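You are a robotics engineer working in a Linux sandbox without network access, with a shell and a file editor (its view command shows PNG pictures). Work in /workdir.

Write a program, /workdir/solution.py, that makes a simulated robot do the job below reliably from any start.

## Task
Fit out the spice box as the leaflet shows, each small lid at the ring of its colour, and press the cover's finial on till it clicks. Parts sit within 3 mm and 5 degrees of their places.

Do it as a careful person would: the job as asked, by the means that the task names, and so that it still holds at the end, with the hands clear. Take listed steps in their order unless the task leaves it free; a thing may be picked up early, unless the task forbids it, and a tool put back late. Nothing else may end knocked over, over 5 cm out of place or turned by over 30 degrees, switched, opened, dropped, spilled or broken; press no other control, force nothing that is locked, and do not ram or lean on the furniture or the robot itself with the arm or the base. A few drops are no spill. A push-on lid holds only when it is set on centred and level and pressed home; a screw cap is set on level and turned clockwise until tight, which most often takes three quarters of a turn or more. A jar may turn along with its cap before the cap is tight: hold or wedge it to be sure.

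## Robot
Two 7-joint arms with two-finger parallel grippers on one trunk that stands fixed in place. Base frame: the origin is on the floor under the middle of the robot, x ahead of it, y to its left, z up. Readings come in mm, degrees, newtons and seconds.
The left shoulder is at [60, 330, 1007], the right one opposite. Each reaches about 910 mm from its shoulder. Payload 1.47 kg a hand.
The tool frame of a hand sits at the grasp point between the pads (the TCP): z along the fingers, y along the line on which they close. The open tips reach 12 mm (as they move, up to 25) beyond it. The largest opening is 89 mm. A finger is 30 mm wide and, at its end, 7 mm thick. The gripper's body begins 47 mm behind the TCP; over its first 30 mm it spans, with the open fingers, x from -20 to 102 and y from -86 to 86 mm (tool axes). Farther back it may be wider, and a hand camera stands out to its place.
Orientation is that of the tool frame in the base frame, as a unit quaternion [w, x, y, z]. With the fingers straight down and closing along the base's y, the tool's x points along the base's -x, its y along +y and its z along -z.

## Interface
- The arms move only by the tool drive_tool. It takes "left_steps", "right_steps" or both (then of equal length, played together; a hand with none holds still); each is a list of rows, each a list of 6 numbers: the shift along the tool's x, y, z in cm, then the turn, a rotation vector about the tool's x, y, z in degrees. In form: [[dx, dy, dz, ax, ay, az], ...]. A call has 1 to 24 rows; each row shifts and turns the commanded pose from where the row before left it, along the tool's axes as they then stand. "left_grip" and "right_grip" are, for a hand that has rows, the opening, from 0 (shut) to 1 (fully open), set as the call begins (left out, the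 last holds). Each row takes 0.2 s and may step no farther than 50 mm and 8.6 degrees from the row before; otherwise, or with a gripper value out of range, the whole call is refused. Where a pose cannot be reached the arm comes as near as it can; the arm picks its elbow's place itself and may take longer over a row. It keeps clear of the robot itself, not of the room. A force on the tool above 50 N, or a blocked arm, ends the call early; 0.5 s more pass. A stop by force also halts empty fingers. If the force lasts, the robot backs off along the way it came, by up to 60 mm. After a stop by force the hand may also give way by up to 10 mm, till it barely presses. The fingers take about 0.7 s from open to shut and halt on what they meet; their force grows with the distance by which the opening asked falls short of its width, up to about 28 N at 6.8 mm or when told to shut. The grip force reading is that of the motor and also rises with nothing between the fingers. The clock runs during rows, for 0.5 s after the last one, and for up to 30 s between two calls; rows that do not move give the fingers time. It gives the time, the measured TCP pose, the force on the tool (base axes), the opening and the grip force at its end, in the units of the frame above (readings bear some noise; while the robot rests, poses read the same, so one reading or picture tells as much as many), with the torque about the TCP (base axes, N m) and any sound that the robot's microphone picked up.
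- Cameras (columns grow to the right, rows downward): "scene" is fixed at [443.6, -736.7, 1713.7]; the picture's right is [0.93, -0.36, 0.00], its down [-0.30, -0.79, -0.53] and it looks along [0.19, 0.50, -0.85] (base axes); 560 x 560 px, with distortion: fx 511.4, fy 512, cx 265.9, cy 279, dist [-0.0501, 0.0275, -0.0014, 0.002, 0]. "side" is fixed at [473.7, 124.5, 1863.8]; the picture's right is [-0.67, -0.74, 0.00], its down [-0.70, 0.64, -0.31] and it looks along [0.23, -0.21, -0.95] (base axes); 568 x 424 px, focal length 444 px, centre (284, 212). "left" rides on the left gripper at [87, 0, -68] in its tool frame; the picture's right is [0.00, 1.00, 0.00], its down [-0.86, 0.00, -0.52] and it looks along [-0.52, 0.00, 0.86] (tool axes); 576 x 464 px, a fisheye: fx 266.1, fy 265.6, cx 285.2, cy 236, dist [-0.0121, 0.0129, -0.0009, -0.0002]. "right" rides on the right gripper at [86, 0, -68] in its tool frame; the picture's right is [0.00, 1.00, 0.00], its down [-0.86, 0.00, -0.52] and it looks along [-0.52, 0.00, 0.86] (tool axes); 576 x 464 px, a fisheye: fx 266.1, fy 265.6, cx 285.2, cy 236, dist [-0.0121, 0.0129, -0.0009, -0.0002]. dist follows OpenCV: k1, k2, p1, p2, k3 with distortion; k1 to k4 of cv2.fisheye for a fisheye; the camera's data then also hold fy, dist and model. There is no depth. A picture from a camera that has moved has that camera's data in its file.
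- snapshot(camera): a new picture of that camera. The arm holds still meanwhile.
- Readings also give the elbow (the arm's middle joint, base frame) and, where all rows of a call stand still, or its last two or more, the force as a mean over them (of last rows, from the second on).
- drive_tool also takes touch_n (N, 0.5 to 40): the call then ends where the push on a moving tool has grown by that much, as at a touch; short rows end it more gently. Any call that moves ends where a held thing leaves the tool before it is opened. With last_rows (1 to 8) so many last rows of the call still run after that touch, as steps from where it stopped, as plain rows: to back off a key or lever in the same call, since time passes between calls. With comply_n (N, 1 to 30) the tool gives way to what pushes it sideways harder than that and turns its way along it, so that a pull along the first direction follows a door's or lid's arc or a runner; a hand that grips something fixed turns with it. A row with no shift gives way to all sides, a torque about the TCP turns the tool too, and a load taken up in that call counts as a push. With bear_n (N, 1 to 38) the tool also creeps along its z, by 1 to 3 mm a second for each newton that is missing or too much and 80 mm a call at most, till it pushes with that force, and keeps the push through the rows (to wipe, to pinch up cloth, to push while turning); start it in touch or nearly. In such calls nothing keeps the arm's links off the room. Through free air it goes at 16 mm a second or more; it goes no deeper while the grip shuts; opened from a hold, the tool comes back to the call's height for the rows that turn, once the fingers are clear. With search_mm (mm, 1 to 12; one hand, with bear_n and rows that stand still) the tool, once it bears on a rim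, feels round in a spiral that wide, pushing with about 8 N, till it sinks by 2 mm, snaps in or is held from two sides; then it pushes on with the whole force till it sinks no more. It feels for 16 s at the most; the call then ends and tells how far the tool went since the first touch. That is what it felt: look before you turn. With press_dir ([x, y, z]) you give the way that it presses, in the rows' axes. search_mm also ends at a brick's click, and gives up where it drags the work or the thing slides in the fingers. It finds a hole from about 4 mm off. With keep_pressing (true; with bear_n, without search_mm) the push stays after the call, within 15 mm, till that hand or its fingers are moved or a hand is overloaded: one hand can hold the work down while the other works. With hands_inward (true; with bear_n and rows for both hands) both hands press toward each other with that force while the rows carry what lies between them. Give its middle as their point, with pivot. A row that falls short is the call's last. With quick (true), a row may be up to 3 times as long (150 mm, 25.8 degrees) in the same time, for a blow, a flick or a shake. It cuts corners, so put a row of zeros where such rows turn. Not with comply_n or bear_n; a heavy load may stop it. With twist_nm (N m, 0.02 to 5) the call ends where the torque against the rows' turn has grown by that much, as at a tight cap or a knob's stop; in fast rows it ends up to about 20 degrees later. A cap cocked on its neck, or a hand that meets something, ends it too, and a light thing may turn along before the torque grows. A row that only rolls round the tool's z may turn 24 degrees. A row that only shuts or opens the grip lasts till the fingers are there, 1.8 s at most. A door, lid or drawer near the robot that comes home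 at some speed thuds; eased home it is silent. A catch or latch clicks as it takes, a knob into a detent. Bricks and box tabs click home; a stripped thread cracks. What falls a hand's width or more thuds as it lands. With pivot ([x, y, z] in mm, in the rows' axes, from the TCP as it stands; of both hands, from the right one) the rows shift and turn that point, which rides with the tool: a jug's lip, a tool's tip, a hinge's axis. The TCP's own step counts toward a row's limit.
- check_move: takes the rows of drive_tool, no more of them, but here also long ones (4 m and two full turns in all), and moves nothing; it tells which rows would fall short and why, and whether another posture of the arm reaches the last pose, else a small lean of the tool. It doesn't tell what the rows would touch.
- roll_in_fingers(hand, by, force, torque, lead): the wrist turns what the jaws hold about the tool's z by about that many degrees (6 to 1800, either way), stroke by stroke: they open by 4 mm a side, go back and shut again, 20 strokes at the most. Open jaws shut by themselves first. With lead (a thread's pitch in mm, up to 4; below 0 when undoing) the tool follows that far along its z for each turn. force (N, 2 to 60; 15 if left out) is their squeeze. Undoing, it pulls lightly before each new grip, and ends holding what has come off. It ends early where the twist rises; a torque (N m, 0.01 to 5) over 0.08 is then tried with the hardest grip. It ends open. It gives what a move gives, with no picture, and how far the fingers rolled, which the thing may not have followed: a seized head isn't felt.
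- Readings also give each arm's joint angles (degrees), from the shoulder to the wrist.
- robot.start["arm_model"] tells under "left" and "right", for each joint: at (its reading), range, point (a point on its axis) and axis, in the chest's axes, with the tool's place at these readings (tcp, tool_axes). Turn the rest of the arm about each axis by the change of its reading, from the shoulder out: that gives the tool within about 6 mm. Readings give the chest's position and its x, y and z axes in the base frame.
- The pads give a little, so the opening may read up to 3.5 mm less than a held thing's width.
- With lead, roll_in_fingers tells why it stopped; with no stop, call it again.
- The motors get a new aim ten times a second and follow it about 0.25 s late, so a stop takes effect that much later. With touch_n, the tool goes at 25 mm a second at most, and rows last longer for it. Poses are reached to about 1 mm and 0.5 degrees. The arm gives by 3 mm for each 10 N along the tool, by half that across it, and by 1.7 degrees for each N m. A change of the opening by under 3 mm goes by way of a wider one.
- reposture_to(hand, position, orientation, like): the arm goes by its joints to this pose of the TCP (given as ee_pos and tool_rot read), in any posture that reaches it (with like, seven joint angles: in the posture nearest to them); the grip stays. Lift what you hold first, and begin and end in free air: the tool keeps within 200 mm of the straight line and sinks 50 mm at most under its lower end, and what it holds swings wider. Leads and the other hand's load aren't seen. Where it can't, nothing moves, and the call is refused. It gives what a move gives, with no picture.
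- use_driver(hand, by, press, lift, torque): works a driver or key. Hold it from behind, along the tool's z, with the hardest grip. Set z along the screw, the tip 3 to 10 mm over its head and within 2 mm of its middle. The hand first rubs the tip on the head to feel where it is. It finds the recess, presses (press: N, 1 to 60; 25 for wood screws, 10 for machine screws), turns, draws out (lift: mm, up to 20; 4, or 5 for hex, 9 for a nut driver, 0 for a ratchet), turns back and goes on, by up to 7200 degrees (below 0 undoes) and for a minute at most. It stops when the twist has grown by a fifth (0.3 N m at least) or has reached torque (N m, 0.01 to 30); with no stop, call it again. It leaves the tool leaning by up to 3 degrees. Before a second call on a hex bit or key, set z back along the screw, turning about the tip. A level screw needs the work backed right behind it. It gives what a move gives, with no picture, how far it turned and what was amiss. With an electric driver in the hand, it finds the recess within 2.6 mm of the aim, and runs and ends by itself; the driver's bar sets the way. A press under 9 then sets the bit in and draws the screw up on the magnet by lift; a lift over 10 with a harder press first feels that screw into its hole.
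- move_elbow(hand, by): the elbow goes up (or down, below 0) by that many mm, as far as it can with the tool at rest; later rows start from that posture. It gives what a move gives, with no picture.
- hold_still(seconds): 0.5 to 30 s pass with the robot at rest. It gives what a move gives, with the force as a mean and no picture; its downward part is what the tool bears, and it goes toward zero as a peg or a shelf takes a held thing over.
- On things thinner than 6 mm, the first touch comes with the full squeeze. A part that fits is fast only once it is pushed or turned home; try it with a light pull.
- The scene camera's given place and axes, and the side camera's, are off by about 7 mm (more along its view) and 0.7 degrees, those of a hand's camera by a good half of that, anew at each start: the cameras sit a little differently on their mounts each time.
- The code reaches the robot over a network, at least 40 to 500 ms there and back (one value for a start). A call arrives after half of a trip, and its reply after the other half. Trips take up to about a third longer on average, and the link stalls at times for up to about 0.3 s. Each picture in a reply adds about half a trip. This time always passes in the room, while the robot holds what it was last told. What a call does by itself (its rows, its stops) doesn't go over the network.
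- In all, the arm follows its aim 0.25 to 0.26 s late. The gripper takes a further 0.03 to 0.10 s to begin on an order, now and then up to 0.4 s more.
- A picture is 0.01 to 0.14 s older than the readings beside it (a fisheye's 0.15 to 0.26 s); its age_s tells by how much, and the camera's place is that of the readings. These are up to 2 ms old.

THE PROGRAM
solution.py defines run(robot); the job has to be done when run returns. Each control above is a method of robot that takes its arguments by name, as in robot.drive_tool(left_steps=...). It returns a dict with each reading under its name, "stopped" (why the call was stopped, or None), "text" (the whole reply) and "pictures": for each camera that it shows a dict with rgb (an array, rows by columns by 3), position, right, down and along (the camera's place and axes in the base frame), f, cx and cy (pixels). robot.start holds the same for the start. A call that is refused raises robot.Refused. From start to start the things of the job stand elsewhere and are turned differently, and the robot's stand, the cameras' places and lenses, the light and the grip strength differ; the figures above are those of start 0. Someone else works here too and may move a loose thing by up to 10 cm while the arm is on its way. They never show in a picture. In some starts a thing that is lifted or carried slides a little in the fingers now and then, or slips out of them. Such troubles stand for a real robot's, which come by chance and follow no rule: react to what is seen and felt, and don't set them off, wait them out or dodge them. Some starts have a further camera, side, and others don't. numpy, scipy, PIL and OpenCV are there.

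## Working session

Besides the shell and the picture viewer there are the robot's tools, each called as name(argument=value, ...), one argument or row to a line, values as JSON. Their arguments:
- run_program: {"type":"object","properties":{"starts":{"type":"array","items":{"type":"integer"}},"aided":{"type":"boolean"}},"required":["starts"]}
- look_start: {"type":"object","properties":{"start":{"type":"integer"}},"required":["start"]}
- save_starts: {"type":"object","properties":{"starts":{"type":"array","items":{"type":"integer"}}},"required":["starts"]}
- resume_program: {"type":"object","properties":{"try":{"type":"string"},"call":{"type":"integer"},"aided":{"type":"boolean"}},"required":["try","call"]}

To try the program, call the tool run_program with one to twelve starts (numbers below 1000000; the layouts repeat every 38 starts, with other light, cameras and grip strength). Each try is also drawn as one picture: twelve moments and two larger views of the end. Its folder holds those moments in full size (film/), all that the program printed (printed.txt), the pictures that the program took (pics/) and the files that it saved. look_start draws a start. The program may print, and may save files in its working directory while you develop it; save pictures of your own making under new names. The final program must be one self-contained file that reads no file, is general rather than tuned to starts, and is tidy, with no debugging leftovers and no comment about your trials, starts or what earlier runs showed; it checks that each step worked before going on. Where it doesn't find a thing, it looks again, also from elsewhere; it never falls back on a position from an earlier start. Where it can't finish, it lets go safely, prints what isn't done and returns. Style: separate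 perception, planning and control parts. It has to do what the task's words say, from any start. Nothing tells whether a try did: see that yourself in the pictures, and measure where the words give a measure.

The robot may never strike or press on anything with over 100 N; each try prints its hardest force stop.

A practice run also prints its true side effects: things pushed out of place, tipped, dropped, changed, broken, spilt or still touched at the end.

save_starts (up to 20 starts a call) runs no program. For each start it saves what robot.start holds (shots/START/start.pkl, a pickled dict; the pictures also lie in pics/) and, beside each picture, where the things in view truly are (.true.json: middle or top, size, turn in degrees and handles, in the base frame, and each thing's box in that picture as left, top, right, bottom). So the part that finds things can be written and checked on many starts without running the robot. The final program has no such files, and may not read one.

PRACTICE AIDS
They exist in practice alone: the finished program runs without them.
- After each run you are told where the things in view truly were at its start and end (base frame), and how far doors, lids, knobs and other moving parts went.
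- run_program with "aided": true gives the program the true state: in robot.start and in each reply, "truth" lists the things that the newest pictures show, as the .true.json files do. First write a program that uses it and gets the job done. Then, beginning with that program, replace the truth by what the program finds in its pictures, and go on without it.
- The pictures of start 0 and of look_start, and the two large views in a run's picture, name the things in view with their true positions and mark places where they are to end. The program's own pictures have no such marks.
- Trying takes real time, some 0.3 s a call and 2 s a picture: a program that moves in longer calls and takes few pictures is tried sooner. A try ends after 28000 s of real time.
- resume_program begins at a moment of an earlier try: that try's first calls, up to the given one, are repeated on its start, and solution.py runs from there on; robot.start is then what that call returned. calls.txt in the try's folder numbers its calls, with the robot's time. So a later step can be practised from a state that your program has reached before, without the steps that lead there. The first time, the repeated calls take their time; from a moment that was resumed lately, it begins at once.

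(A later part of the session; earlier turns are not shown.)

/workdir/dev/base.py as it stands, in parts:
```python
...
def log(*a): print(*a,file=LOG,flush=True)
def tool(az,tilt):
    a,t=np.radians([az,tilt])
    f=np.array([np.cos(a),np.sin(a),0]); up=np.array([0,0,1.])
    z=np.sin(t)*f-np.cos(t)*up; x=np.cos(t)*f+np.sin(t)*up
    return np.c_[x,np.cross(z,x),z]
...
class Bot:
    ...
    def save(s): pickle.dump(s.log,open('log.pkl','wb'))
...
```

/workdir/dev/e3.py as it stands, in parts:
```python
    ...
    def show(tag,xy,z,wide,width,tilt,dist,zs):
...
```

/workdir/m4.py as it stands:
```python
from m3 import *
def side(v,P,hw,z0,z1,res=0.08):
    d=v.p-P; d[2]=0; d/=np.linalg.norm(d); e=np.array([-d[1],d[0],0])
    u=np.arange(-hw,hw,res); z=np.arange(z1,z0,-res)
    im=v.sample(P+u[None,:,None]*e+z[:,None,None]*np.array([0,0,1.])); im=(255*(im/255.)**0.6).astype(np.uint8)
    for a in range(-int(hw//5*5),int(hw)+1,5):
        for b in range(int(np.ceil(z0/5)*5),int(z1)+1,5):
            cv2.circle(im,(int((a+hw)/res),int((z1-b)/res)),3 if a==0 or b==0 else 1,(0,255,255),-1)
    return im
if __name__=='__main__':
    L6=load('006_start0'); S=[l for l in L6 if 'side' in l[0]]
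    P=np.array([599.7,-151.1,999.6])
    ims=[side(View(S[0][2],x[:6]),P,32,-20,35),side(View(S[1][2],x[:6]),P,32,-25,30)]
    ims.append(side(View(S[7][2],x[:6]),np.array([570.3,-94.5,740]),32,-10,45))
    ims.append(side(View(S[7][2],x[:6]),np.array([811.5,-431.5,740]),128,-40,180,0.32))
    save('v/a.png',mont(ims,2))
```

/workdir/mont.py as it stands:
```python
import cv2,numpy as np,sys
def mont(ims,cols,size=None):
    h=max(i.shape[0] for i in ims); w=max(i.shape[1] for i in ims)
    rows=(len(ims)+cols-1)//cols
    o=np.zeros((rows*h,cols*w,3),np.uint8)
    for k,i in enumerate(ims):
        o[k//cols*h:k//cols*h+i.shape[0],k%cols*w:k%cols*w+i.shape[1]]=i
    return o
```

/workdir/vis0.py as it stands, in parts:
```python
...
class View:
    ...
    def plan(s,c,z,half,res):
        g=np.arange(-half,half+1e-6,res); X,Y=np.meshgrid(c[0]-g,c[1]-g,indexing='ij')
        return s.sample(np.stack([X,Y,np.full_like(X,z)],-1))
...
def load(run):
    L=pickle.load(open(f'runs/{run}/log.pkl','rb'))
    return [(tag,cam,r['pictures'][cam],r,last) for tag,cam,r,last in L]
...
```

View /workdir/v/a.png

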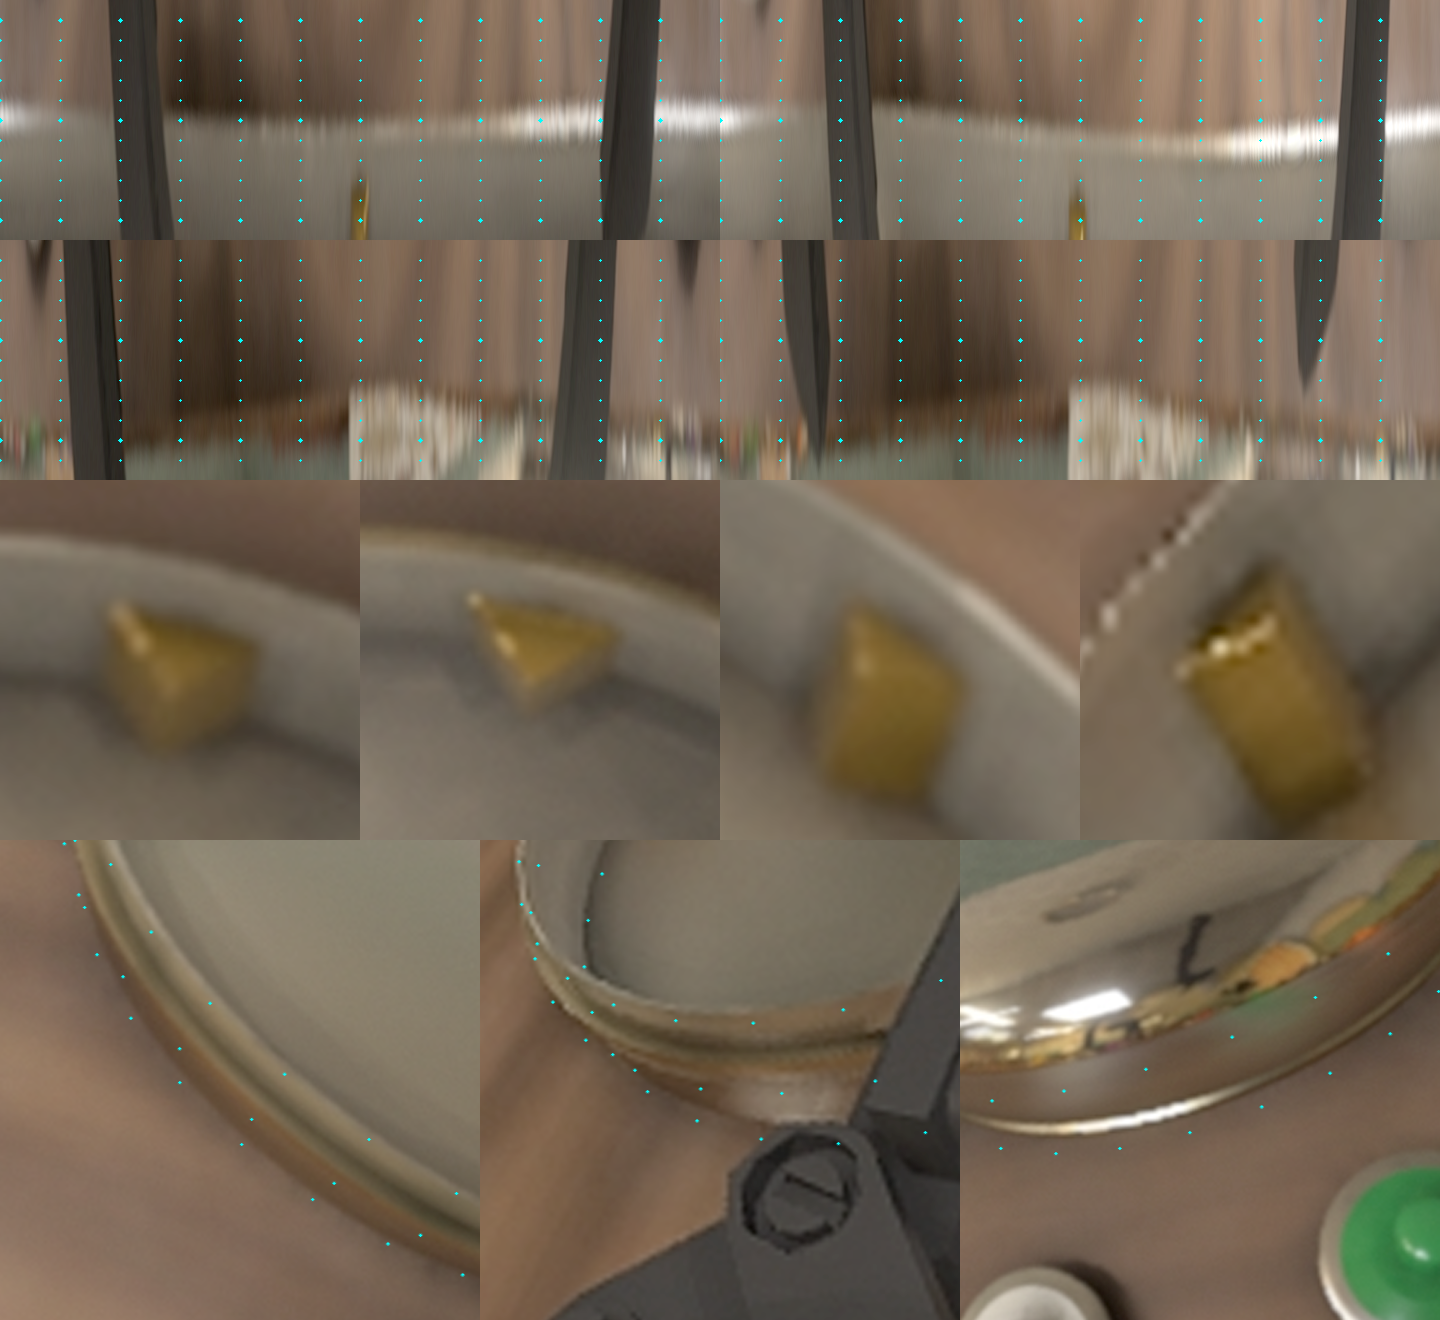

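```bash
cd /workdir; ls . dev runs; cat > m6.py <<'E'
from m5 import *
L6=load('006_start0'); S=[l for l in L6 if 'side' in l[0]]
ims=[]
def grid(v,c,z,half=15,res=0.075):
    im=v.plan(c,z,half,res); im=(255*(im/255.)**0.7).astype(np.uint8)
    for a in range(-half,half+1,5):
        for b in range(-half,half+1,5): cv2.circle(im,(int((a+half)/res),int((b+half)/res)),3 if a==0 and b==0 else 1,(0,255,255),-1)
    return im
for v in (W(9),W(10),W(11),W(12)): ims.append(grid(v,(865,-150),760))
for v in (W(19),W(18),W(20),W(3,L4)): ims.append(grid(v,(811.5,-431.5),802))
save('v/a.png',mont(ims,4))
E
python3 m6.py
```

```text
.:
cal0.py
cal1.py
crop.py
dev
kin.py
m1.py
m2.py
m3.py
m4.py
m5.py
mont.py
pics
runs
shots
solution.py
start0
v
vis0.py

dev:
base.py
e1.py
e2.py
e3.py

runs:
003_start0
004_start0
005_start0
005_start7
006_start0
```

View /workdir/v/a.png

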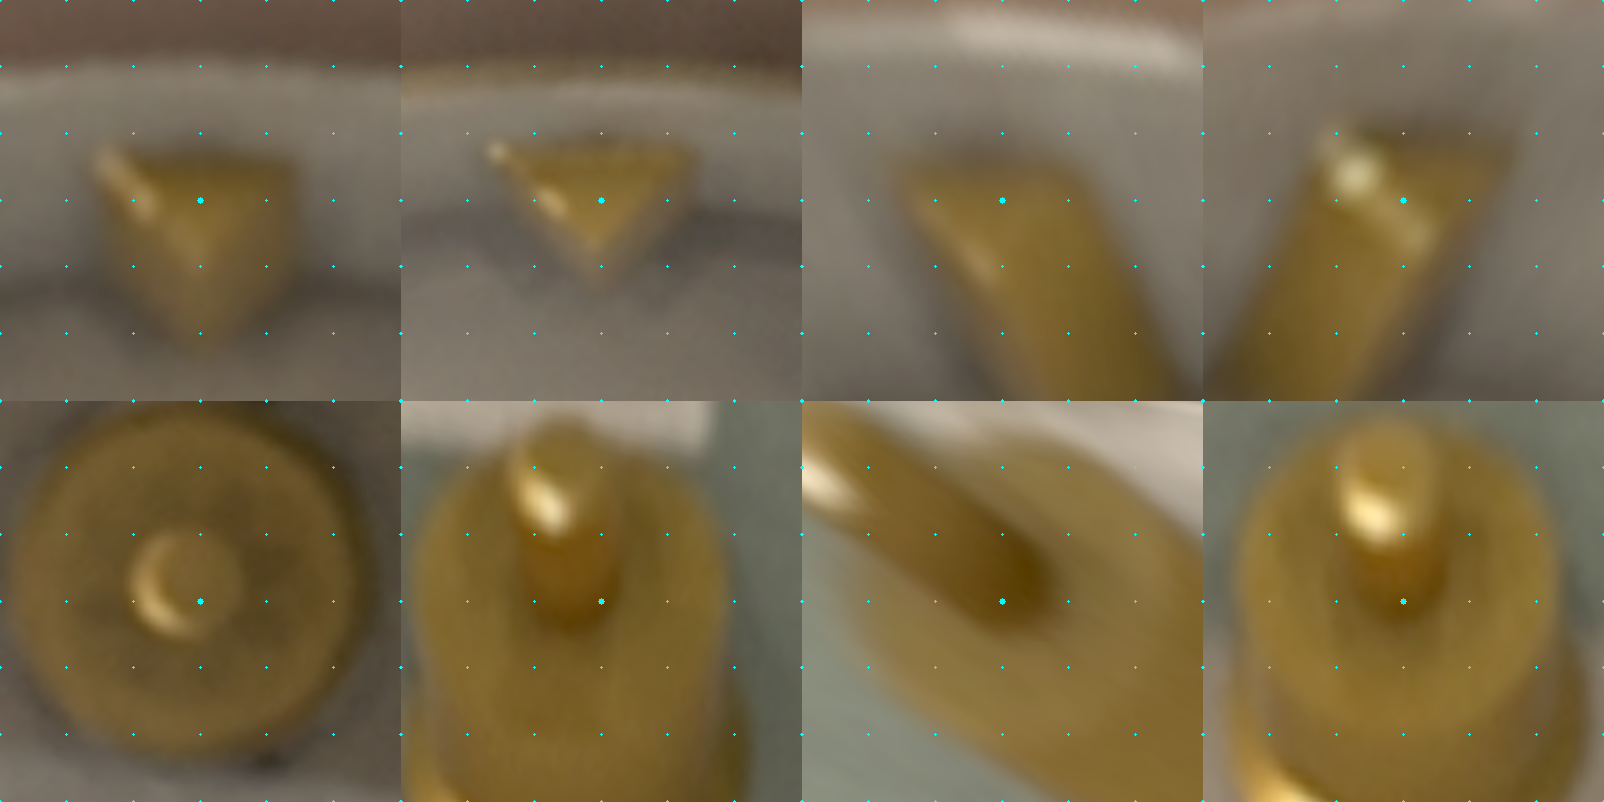

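```bash
cd /workdir; mkdir -p src; cat > src/a_head.py <<'E'
"""Fit out the spice box: liner, eight cups, eight lids, cover, finial.

The box stands near the end of the arms' reach, so the hands lean outward and pinch with the
lower corner of their fingers. The hand's camera is then on top and looks down on what it holds.

Lengths are in mm, angles in degrees, forces in newtons; places are in the base frame.
"""
from collections import namedtuple
from dataclasses import dataclass

import cv2
import numpy as np
from scipy.ndimage import gaussian_filter1d, maximum_filter
from scipy.optimize import least_squares
from scipy.spatial.transform import Rotation

# ======================================================================================
# The parts and the robot
# ======================================================================================

BENCH_HEIGHT = 740.0                                  # first guess; measured on the liner
WORK_AREA = ((480.0, 1020.0), (-780.0, 480.0))        # x and y range that is searched

# Heights count from the underside of each part.
BOX_RADIUS, BOX_RIM, BOX_HEIGHT, BOX_FLOOR = 104.5, (100.2,), 30.0, 2.0
KEY_BASE, KEY_APEX, KEY_WIDTH, KEY_HEIGHT = 98.3, 91.0, 15.0, 20.0
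LINER_RADIUS, LINER_HEIGHT, HOLE_PITCH, RING = 97.0, 16.0, 68.2, (25.0, 28.5)
CUP_RIM, CUP_HEIGHT = (21.0, 23.0), 36.0
LID_DISC, LID_DISC_HEIGHT, LID_PLUG, LID_HEIGHT = (18.9, 23.7), 8.0, 6.0, 26.0
COVER_RADIUS, COVER_DOME, BOSS, BOSS_HEIGHT, PIN_HEIGHT = 105.0, 49.0, (12.0,), 62.0, 70.0
FINIAL, FINIAL_WAIST, FINIAL_HEIGHT = (12.3,), 17.0, 29.0

# The rings, anticlockwise from the liner's notch as on the leaflet; the middle one is last.
COLOURS = ("red", "orange", "yellow", "green", "blue", "purple", "black", "white")
PAINT = {"red": (195, 45, 40), "orange": (235, 115, 35), "yellow": (240, 200, 45),
         "green": (55, 140, 65), "blue": (50, 85, 170), "purple": (130, 60, 155),
         "black": (45, 43, 42), "white": (230, 225, 212)}

FULL_OPENING, FINGER_HALF_WIDTH = 89.0, 15.0
UP = np.array([0.0, 0.0, 1.0])

Pose = namedtuple("Pose", "place axes")


def heading(azimuth):
    """The level unit vector(s) at this angle from the base's x."""
    angle = np.radians(azimuth)
    return np.stack([np.cos(angle), np.sin(angle), np.zeros_like(angle)], -1)


def azimuth_of(vector):
    return float(np.degrees(np.arctan2(vector[1], vector[0])))


def wrapped(angle):
    return (angle + 180.0) % 360.0 - 180.0


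def turned(rotation_vector):
    return Rotation.from_rotvec(rotation_vector, degrees=True).as_matrix()


def turn_between(first, second):
    """The rotation vector, in the first axes, that brings them onto the second."""
    return Rotation.from_matrix(first.T @ second).as_rotvec(degrees=True)


def at_height(place, height):
    return np.array([place[0], place[1], height], float)


def apart(first, second):
    """The level distance between two places."""
    return float(np.hypot(first[0] - second[0], first[1] - second[1]))


def hole_offsets(notch):
    """The holes' middles from the liner's middle, in the order of COLOURS."""
    return np.vstack([HOLE_PITCH * heading(notch + (np.arange(7) + 0.5) * 360 / 7), np.zeros(3)])


def tip_reach(opening):
    """How far the finger tips stand beyond the TCP; the linkage swings them out as it shuts."""
    return float(np.interp(opening, (0, 22, 49, 70, 89), (24.3, 25.3, 22.8, 18.5, 12.3)))


def hand_blocks(opening):
    """Fingers, knuckles, links and body as (x, y, z) ranges in the tool frame."""
    tip, gap, half = tip_reach(opening), opening / 2, FINGER_HALF_WIDTH
    side = (((-half, half), (gap, gap + 7), (tip - 15, tip)),
            ((-half, half), (gap, gap + 11.5), (tip - 48, tip - 15)),
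            ((-half, half), (gap + 2, gap + 25), (tip - 66, tip - 42)),
            ((-half, half), (gap, min(gap + 62, 86)), (-60, tip - 58)))
    mirrored = tuple((x, (-y[1], -y[0]), z) for x, y, z in side)
    return side + mirrored + (((-20, 20), (-86, 86), (-77, -47)),)


E
cat > src/b_perception.py <<'E'
# ======================================================================================
# Perception
# ======================================================================================

Circle = namedtuple("Circle", "middle score")
NO_CIRCLE = 0.0


def picture_axes(picture):
    left, _, right = np.linalg.svd(np.column_stack([picture[k] for k in ("right", "down", "along")]))
    return left @ right


class Mount:
    """Where a camera sits on its tool: as given, and the correction (shift, turn) found for it."""

    def __init__(self, picture, tool):
        self.axes = tool.axes.T @ picture_axes(picture)
        self.place = tool.axes.T @ (np.asarray(picture["position"], float) - tool.place)
        self.correction = np.zeros(6)


class View:
    """A picture of a hand's fisheye camera, with its geometry and a mask of the hand itself."""

    def __init__(self, picture, mount, tcp, opening):
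        self.image = np.asarray(picture["rgb"], np.float32)
        self.focal = np.array([picture["f"], picture["fy"]])
        self.centre = np.array([picture["cx"], picture["cy"]])
        self.bend = np.asarray(picture["dist"], float)
        self.mount = mount
        self.tool = Pose(tcp, picture_axes(picture) @ mount.axes.T)
        self.correct(mount.correction)
        self.clear = self._clear_of_hand(opening)

    def correct(self, correction):
        self.place = self.tool.place + self.tool.axes @ (self.mount.place + correction[:3])
        self.axes = self.tool.axes @ self.mount.axes @ turned(correction[3:6])

    def _stretch(self, angle):
        square, k = angle * angle, self.bend
        return 1 + square * (k[0] + square * (k[1] + square * (k[2] + square * k[3])))

    def project(self, points):
        local = (points - self.place) @ self.axes
        aside = np.hypot(local[..., 0], local[..., 1]) + 1e-9
        angle = np.arctan2(aside, local[..., 2])
        return local[..., :2] * (angle * self._stretch(angle) / aside)[..., None] * self.focal + self.centre

    def on_level(self, pixels, height):
        """Where the rays of these pixels meet a level plane."""
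        flat = (pixels - self.centre) / self.focal
        bent = np.linalg.norm(flat, axis=-1, keepdims=True) + 1e-12
        angle = bent
        for _ in range(6):
            angle = bent / self._stretch(angle)
        rays = np.concatenate([flat * np.sin(angle) / bent, np.cos(angle)], -1) @ self.axes.T
        return self.place + rays * (height - self.place[2]) / rays[..., 2:]

    def sample(self, points):
        """The colours at a 2-D array of points, and which of the points the camera can see."""
        pixels = self.project(points).astype(np.float32)
        return (cv2.remap(self.image, pixels, None, cv2.INTER_CUBIC),
                cv2.remap(self.clear, pixels, None, cv2.INTER_NEAREST))

    def _clear_of_hand(self, opening):
        rows, columns = self.image.shape[:2]
        clear = np.zeros((rows, columns), np.uint8)
        cv2.circle(clear, tuple(int(c) for c in self.centre), columns // 2 - 4, 1, -1)
        for block in hand_blocks(opening):
            grid = np.stack(np.meshgrid(*(np.linspace(*span, 4) for span in block)), -1).reshape(-1, 3)
            pixels = self.project(self.tool.place + grid @ self.tool.axes.T)
            cv2.fillConvexPoly(clear, cv2.convexHull(pixels.round().astype(np.int32)), 0)
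        return cv2.erode(clear, np.ones((7, 7), np.uint8), borderValue=0).astype(np.float32)


def level_grid(xs, ys, height):
    return np.stack(np.broadcast_arrays(xs[:, None], ys[None, :], float(height)), -1)


def grid_around(middle, half, step):
    offsets = np.arange(-round(half / step), round(half / step) + 1) * step
    return level_grid(middle[0] + offsets, middle[1] + offsets, middle[2])


def correlate(field, kernel):
    return cv2.filter2D(field.astype(np.float32), -1, kernel.astype(np.float32), borderType=cv2.BORDER_CONSTANT)


def kernel_offsets(radius, step):
    offsets = np.arange(-int(radius / step) - 1, int(radius / step) + 2) * step
    return np.meshgrid(offsets, offsets, indexing="ij")


def ring_map(view, grid, radii):
    """For each grid point: how well edges run along circles round it (-1..1), and the share seen.

    Only the edges' direction counts, so bright steel that mirrors the bench is found as well."""
    step = grid[1, 0, 0] - grid[0, 0, 0]
    colours, seen = view.sample(grid)
    colours = cv2.GaussianBlur(colours, (0, 0), 0.6 / step)
    along_x, along_y = np.gradient(colours, step, axis=(0, 1))
    xx, yy, xy = (along_x ** 2).sum(-1), (along_y ** 2).sum(-1), (along_x * along_y).sum(-1)
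    weight = seen / (xx + yy + 25.0)
    x, y = kernel_offsets(max(radii) + 2, step)
    band = sum(np.exp(-0.5 * ((np.hypot(x, y) - radius) / 0.6) ** 2) for radius in radii)
    band /= band.sum()
    double = 2 * np.arctan2(y, x)
    total = correlate((xx - yy) * weight, band * np.cos(double)) + correlate(2 * xy * weight, band * np.sin(double))
    share = correlate(seen, band)
    return total / np.maximum(share, 0.5), share


def brassiness(colours):
    red, green, blue = np.moveaxis(colours, -1, 0)
    return (green - blue) / (red + 15.0)


def brass_map(view, grid, radii):
    """For each grid point: how much brassier a disc is than its surroundings, and the share seen."""
    step, radius = grid[1, 0, 0] - grid[0, 0, 0], radii[0]
    colours, seen = view.sample(grid)
    brass = np.clip(brassiness(colours), 0.1, 0.6) * seen
    distance = np.hypot(*kernel_offsets(2 * radius, step))
    disc, border = distance < radius, (distance > 1.3 * radius) & (distance < 2 * radius)
    share = correlate(seen, disc / disc.sum())
    inside = correlate(brass, disc / disc.sum()) / np.maximum(share, 0.5)
    outside = correlate(brass, border) / np.maximum(correlate(seen, border), 1.0)
    return inside - outside, share


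def refine_circle(view, middle, radii, free_height=False):
    """Centres concentric level circles on the edges of the picture, to a fraction of a pixel."""
    middle, step = np.array(middle, float), 0.1
    spokes = heading(np.linspace(0, 360, int(np.clip(4 * max(radii), 72, 240)), endpoint=False))
    for span, stride in ((1.5, 0.3), (0.6, 0.1)):
        lengths = np.arange(min(radii) - 4.5, max(radii) + 4.5, step)
        colours, seen = view.sample(middle + spokes[:, None] * lengths[None, :, None])
        edge = np.linalg.norm(gaussian_filter1d(colours, 3.0, axis=1, order=1), axis=-1) * seen / step
        edge /= edge.max(1, keepdims=True) + 10.0
        shifts = np.arange(-span, span + 1e-6, stride)
        trials = np.stack(np.meshgrid(shifts, shifts, shifts if free_height else [0.0]), -1).reshape(-1, 3)
        outward = trials[:, :2] @ spokes[:, :2].T + trials[:, 2:]
        votes = sum(edge[np.arange(len(spokes)), np.rint((radius + outward - lengths[0]) / step).astype(int)]
                    for radius in radii).mean(1)
        weights = np.exp((votes - votes.max()) / (0.01 * votes.max() + 1e-9))
        shift_x, shift_y, growth = weights @ trials / weights.sum()
        middle += (shift_x, shift_y, 0.0)
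        middle = view.place + (middle - view.place) * np.mean(radii) / (np.mean(radii) + growth)
    return middle


def find_circle(view, guess, radii, reach, free_height=False):
    """The best level circle of these radii within reach of the guess."""
    step = 0.5 if max(radii) + reach < 60 else 1.0
    grid = grid_around(guess, reach + max(radii) + 4, step)
    score, _ = ring_map(view, grid, radii)
    score[np.linalg.norm(grid - guess, axis=-1) > reach] = -1.0
    best = np.unravel_index(score.argmax(), score.shape)
    return Circle(refine_circle(view, grid[best], radii, free_height), float(score[best]))


def paint_at(view, middle, inner, outer):
    """The colour of a painted band, from those of its pixels that have the least glare."""
    spokes = heading(np.arange(0, 360, 5.0))
    colours, seen = view.sample(middle + spokes[:, None] * np.linspace(inner, outer, 5)[None, :, None])
    colours = colours[seen > 0]
    if len(colours) < 30:
        return None
    return np.median(colours[colours.min(1) <= np.percentile(colours.min(1), 60)], axis=0)


def paint_mismatch(colour):
    """How unlike each of COLOURS this colour is."""
    def traits(rgb):
        rgb = np.maximum(np.asarray(rgb, float), 0.0)
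        tint = (rgb - rgb.min()) / (rgb.max() - rgb.min() + 0.12 * rgb.max() + 8.0)
        strength = np.clip((rgb.max() - rgb.min()) / (rgb.max() + 10.0) / 0.4, 0.0, 1.0)
        return np.r_[tint * strength ** 2, 0.6 * (1 - strength ** 2) * np.log(rgb.max() + 10.0) / np.log(240.0 / 55.0)
                     - 0.6 * (1 - strength ** 2) * np.log(115.0) / np.log(240.0 / 55.0)]
    if colour is None:
        return np.ones(len(COLOURS))
    return np.array([np.linalg.norm(traits(colour) - traits(PAINT[name])) for name in COLOURS])


Liner = namedtuple("Liner", "middle notch score")


def find_liner(view, guess, reach):
    """The liner with empty holes: the middle of its top, and the direction of its notch."""
    grid = grid_around(guess, reach + LINER_RADIUS + 5, 1.0)
    rings = cv2.dilate(ring_map(view, grid, RING)[0], np.ones((3, 3), np.uint8))
    edge = int(LINER_RADIUS) + 5
    size = len(grid) - 2 * edge
    best = Liner(None, 0.0, -1.0)
    for notch in np.arange(0, 360 / 7, 1.5):
        corners = edge + np.rint(hole_offsets(notch)[:, :2]).astype(int)
        total = sum(rings[i:i + size, j:j + size] for i, j in corners) / len(corners)
        i, j = np.unravel_index(total.argmax(), total.shape)
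        if total[i, j] > best.score:
            best = Liner(grid[i + edge, j + edge], notch, float(total[i, j]))
    paints = [paint_mismatch(paint_at(view, find_circle(view, hole, RING, 4).middle, RING[0] + 1.2, RING[1] - 1.2))
              for hole in best.middle + hole_offsets(best.notch)[:7]]
    first = min(range(7), key=lambda start: sum(paints[(start + k) % 7][k] for k in range(7)))
    return best._replace(notch=wrapped(best.notch + first * 360 / 7))


def ring_pixels(view, liner, reach=5):
    """The index and the pixel of the middle of each ring that shows well."""
    rings = [find_circle(view, hole, RING, reach, True) for hole in liner.middle + hole_offsets(liner.notch)]
    good = [k for k, ring in enumerate(rings) if ring.score > 0.5]
    return good, view.project(np.array([rings[k].middle for k in good]).reshape(-1, 3))


def calibrate(views, liners):
    """Finds the camera's correction from several views of the liner at rest.

    Returns it with the liner's pose and the worst view's mean miss in pixels."""
    sightings = [ring_pixels(view, liner) for view, liner in zip(views, liners)]

    def misses(unknowns):
        holes = unknowns[6:9] + hole_offsets(unknowns[9])
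        for view in views:
            view.correct(unknowns[:6])
        return [view.project(holes[good]) - pixels for view, (good, pixels) in zip(views, sightings)]

    def residuals(unknowns):
        return np.r_[np.concatenate(misses(unknowns)).ravel(), unknowns[:3] / 20, unknowns[3:6] / 2]

    start = np.r_[views[0].mount.correction, liners[0].middle, liners[0].notch]
    fit = least_squares(residuals, start, loss="soft_l1", f_scale=0.5).x
    worst = max(np.median(np.linalg.norm(miss, axis=1)) if len(miss) > 2 else np.inf for miss in misses(fit))
    return fit[:6], Liner(fit[6:9], fit[9], liners[0].score), worst


def liner_pose(view, liner):
    """The liner's full pose (x toward the notch) from its rings; None if too few of them show."""
    good, pixels = ring_pixels(view, liner, 8)
    if len(good) < 4:
        return None
    model, level = hole_offsets(0.0)[good], turned(liner.notch * UP)

    def residuals(unknowns):
        return (view.project(unknowns[:3] + model @ (turned(unknowns[3:]) @ level).T) - pixels).ravel()

    fit = least_squares(residuals, np.r_[liner.middle, 0, 0, 0], loss="soft_l1", f_scale=0.3)
    return Pose(fit.x[:3], turned(fit.x[3:]) @ level) if np.median(np.abs(fit.fun)) < 1.0 else None


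def find_key(view, box):
    """The direction of the brass key inside the box whose rim's middle is given, or None."""
    depth, across, height = np.meshgrid(np.linspace(0.05, 0.85, 5), np.linspace(-1, 1, 9), (0.5, 0.75, 1.0))
    outward = (KEY_BASE + depth * (KEY_APEX - KEY_BASE)).ravel()
    aside = (across * (1 - depth) * KEY_WIDTH / 2).ravel()
    angles = np.arange(-180, 180, 0.2)
    points = (box + heading(angles)[:, None] * outward[:, None] + heading(angles + 90)[:, None] * aside[:, None]
              + UP * (height.ravel() * KEY_HEIGHT - BOX_HEIGHT)[:, None])
    colours, seen = view.sample(points)
    brass = np.clip(brassiness(colours), 0.0, 0.45).mean(1)
    flank = 50
    contrast = brass - np.maximum(np.roll(brass, flank), np.roll(brass, -flank))
    contrast[maximum_filter(1 - seen.min(1), 2 * flank + 1, mode="wrap") > 0] = 0.0
    best = int(contrast.argmax())
    if contrast[best] < 0.08:
        return None
    near = np.arange(-flank, flank + 1)
    weights = np.maximum(brass[(best + near) % len(angles)] - (brass[best] - 0.6 * contrast[best]), 0.0)
    return float(angles[best] + 0.2 * weights @ near / weights.sum())


def survey_map(views, height, radii, measure):
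    """Joins the views' score maps on one level. A circle at another height doesn't add up."""
    xs, ys = (np.arange(*span, 1.0) for span in WORK_AREA)
    total, weights, count = (np.zeros((len(xs), len(ys)), np.float32) for _ in range(3))
    for view in views:
        near = np.abs(ys - view.place[1]) < 300 + max(radii)
        grid = level_grid(xs, ys[near], height)
        score, share = measure(view, grid, radii)
        seen = share > 0.6
        weight = seen * (300.0 / np.linalg.norm(grid - view.place, axis=-1)) ** 2
        total[:, near] += weight * cv2.dilate(score, np.ones((3, 3), np.uint8))
        weights[:, near] += weight
        count[:, near] += seen
    score = total / (weights + 1e-6) * np.where(count > 1, 1.0, 0.7)
    peaks = np.argwhere((score == maximum_filter(score, 31)) & (score > 0.05))
    return sorted((Circle(np.array([xs[i], ys[j], height]), float(score[i, j])) for i, j in peaks),
                  key=lambda circle: -circle.score)


E
cat > t1.py <<'E'
import pickle,time,sys
exec(open('src/a_head.py').read()+open('src/b_perception.py').read())
from mont import mont
np.set_printoptions(suppress=True,precision=2,linewidth=170)
def q2R(q): return Rotation.from_quat(np.roll(q,-1)).as_matrix()
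def save(f,im): cv2.imwrite(f,np.clip(im,0,255).astype(np.uint8)[...,::-1])
def mounts(s):
    d=pickle.load(open(f'shots/{s}/start.pkl','rb'))
    return {h:Mount(d['pictures'][h],Pose(np.array(d[h+'_ee_pos']),q2R(d[h+'_tool_rot']))) for h in('left','right')}
def views(run,M):
    return [View(r['pictures'][c],M[c],np.array(l[c+'_ee_pos']),l[c+'_opening']) for t,c,r,l in pickle.load(open(f'runs/{run}/log.pkl','rb')) if c in M]
if __name__=='__main__':
  for s in (0,7):
    M=mounts(s); V=views(f'005_start{s}',M)
    t=time.time(); Ls=[find_liner(v,np.array([800,130,756.]),120) for v in V[:5]]; print([(l.middle,round(l.notch),round(l.score,2)) for l in Ls],time.time()-t)
    c,l,w=calibrate(V[:5],Ls); print(c,l,w); M['left'].correction=c
    for v in V[:6]:
        v.correct(c); p=liner_pose(v,l)
        if p: print('  ',p.place-l.middle,turn_between(turned(l.notch*UP),p.axes))
    v=V[8]; v.correct(c); b=find_circle(v,np.array([770,-150,770.]),BOX_RIM,60); print(b,find_key(v,b.middle))
    if s==0:
        M['right'].correction=np.array([2.26,4.42,-1.3,-.15,-.36,0]); x=np.load('v/005_start0_right.npy'); M['right'].correction=np.r_[M['right'].axes@x[:3]+[-1.2,0.6,-1]*np.zeros(3),x[3:6]]; V=views('005_start0',M)
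        save('v/a.png',mont([(V[i].image*1.3+60*(1-V[i].clear[...,None])*[1,0,0]).clip(0,255).astype(np.uint8) for i in (1,22,23,24)],2))
E
python3 t1.py
```

```text
[(array([880., 126., 756.]), 26, 0.87), (array([879., 127., 756.]), 26, 0.83), (array([880., 126., 756.]), 26, 0.82), (array([881., 133., 756.]), 26, 0.87), (array([878., 122., 756.]), 26, 0.86)] 1.4759063720703125
[-7.27 -1.08  3.24 -0.08  0.   -0.11] Liner(middle=array([873.53, 129.19, 755.84]), notch=np.float64(25.54421325253932), score=0.8657755851745605) 0.8437360355890279
   [-0.24 -0.54  0.47] [-0.3   0.16 -0.08]
   [-0.13 -0.02  0.27] [ 0.01 -0.18 -0.03]
   [ 0.24  0.07 -0.37] [ 0.13 -0.24  0.14]
   [0.02 0.06 0.15] [0.12 0.3  0.02]
   [ 0.21 -0.15 -0.44] [-0.06 -0.25  0.05]
   [-0.31 -0.04  0.1 ] [ 0.16 -0.07 -0.14]
Circle(middle=array([ 770.12, -148.39,  770.  ]), score=0.7258064150810242) 0.8584940074935014
[(array([805., 128., 756.]), 24, 0.86), (array([806., 129., 756.]), 24, 0.51), (array([805., 128., 756.]), 24, 0.67), (array([804., 126., 756.]), 24, 0.87), (array([806., 128., 756.]), 24, 0.84)] 1.356963872909546
[ 1.59  2.29 -2.95  0.13 -0.06 -0.39] Liner(middle=array([804.61, 125.06, 755.33]), notch=np.float64(24.739017042560043), score=0.8613144755363464) 0.4710288640617225
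   [ 0.   -0.05  0.36] [-0.11  0.05 -0.04]
   [-0.35  0.46 -1.4 ] [-0.4  -1.86 -0.34]
   [ 0.07 -0.41 -0.31] [0.09 0.23 0.  ]
   [0.1  0.06 0.14] [-0.17  0.26  0.01]
   [ 0.16 -0.13 -0.32] [0.2  0.19 0.08]
   [0.03 0.05 0.14] [-0.11  0.34  0.  ]
Circle(middle=array([ 768.33, -148.25,  770.  ]), score=0.7030002474784851) 1.0626194049723816
```

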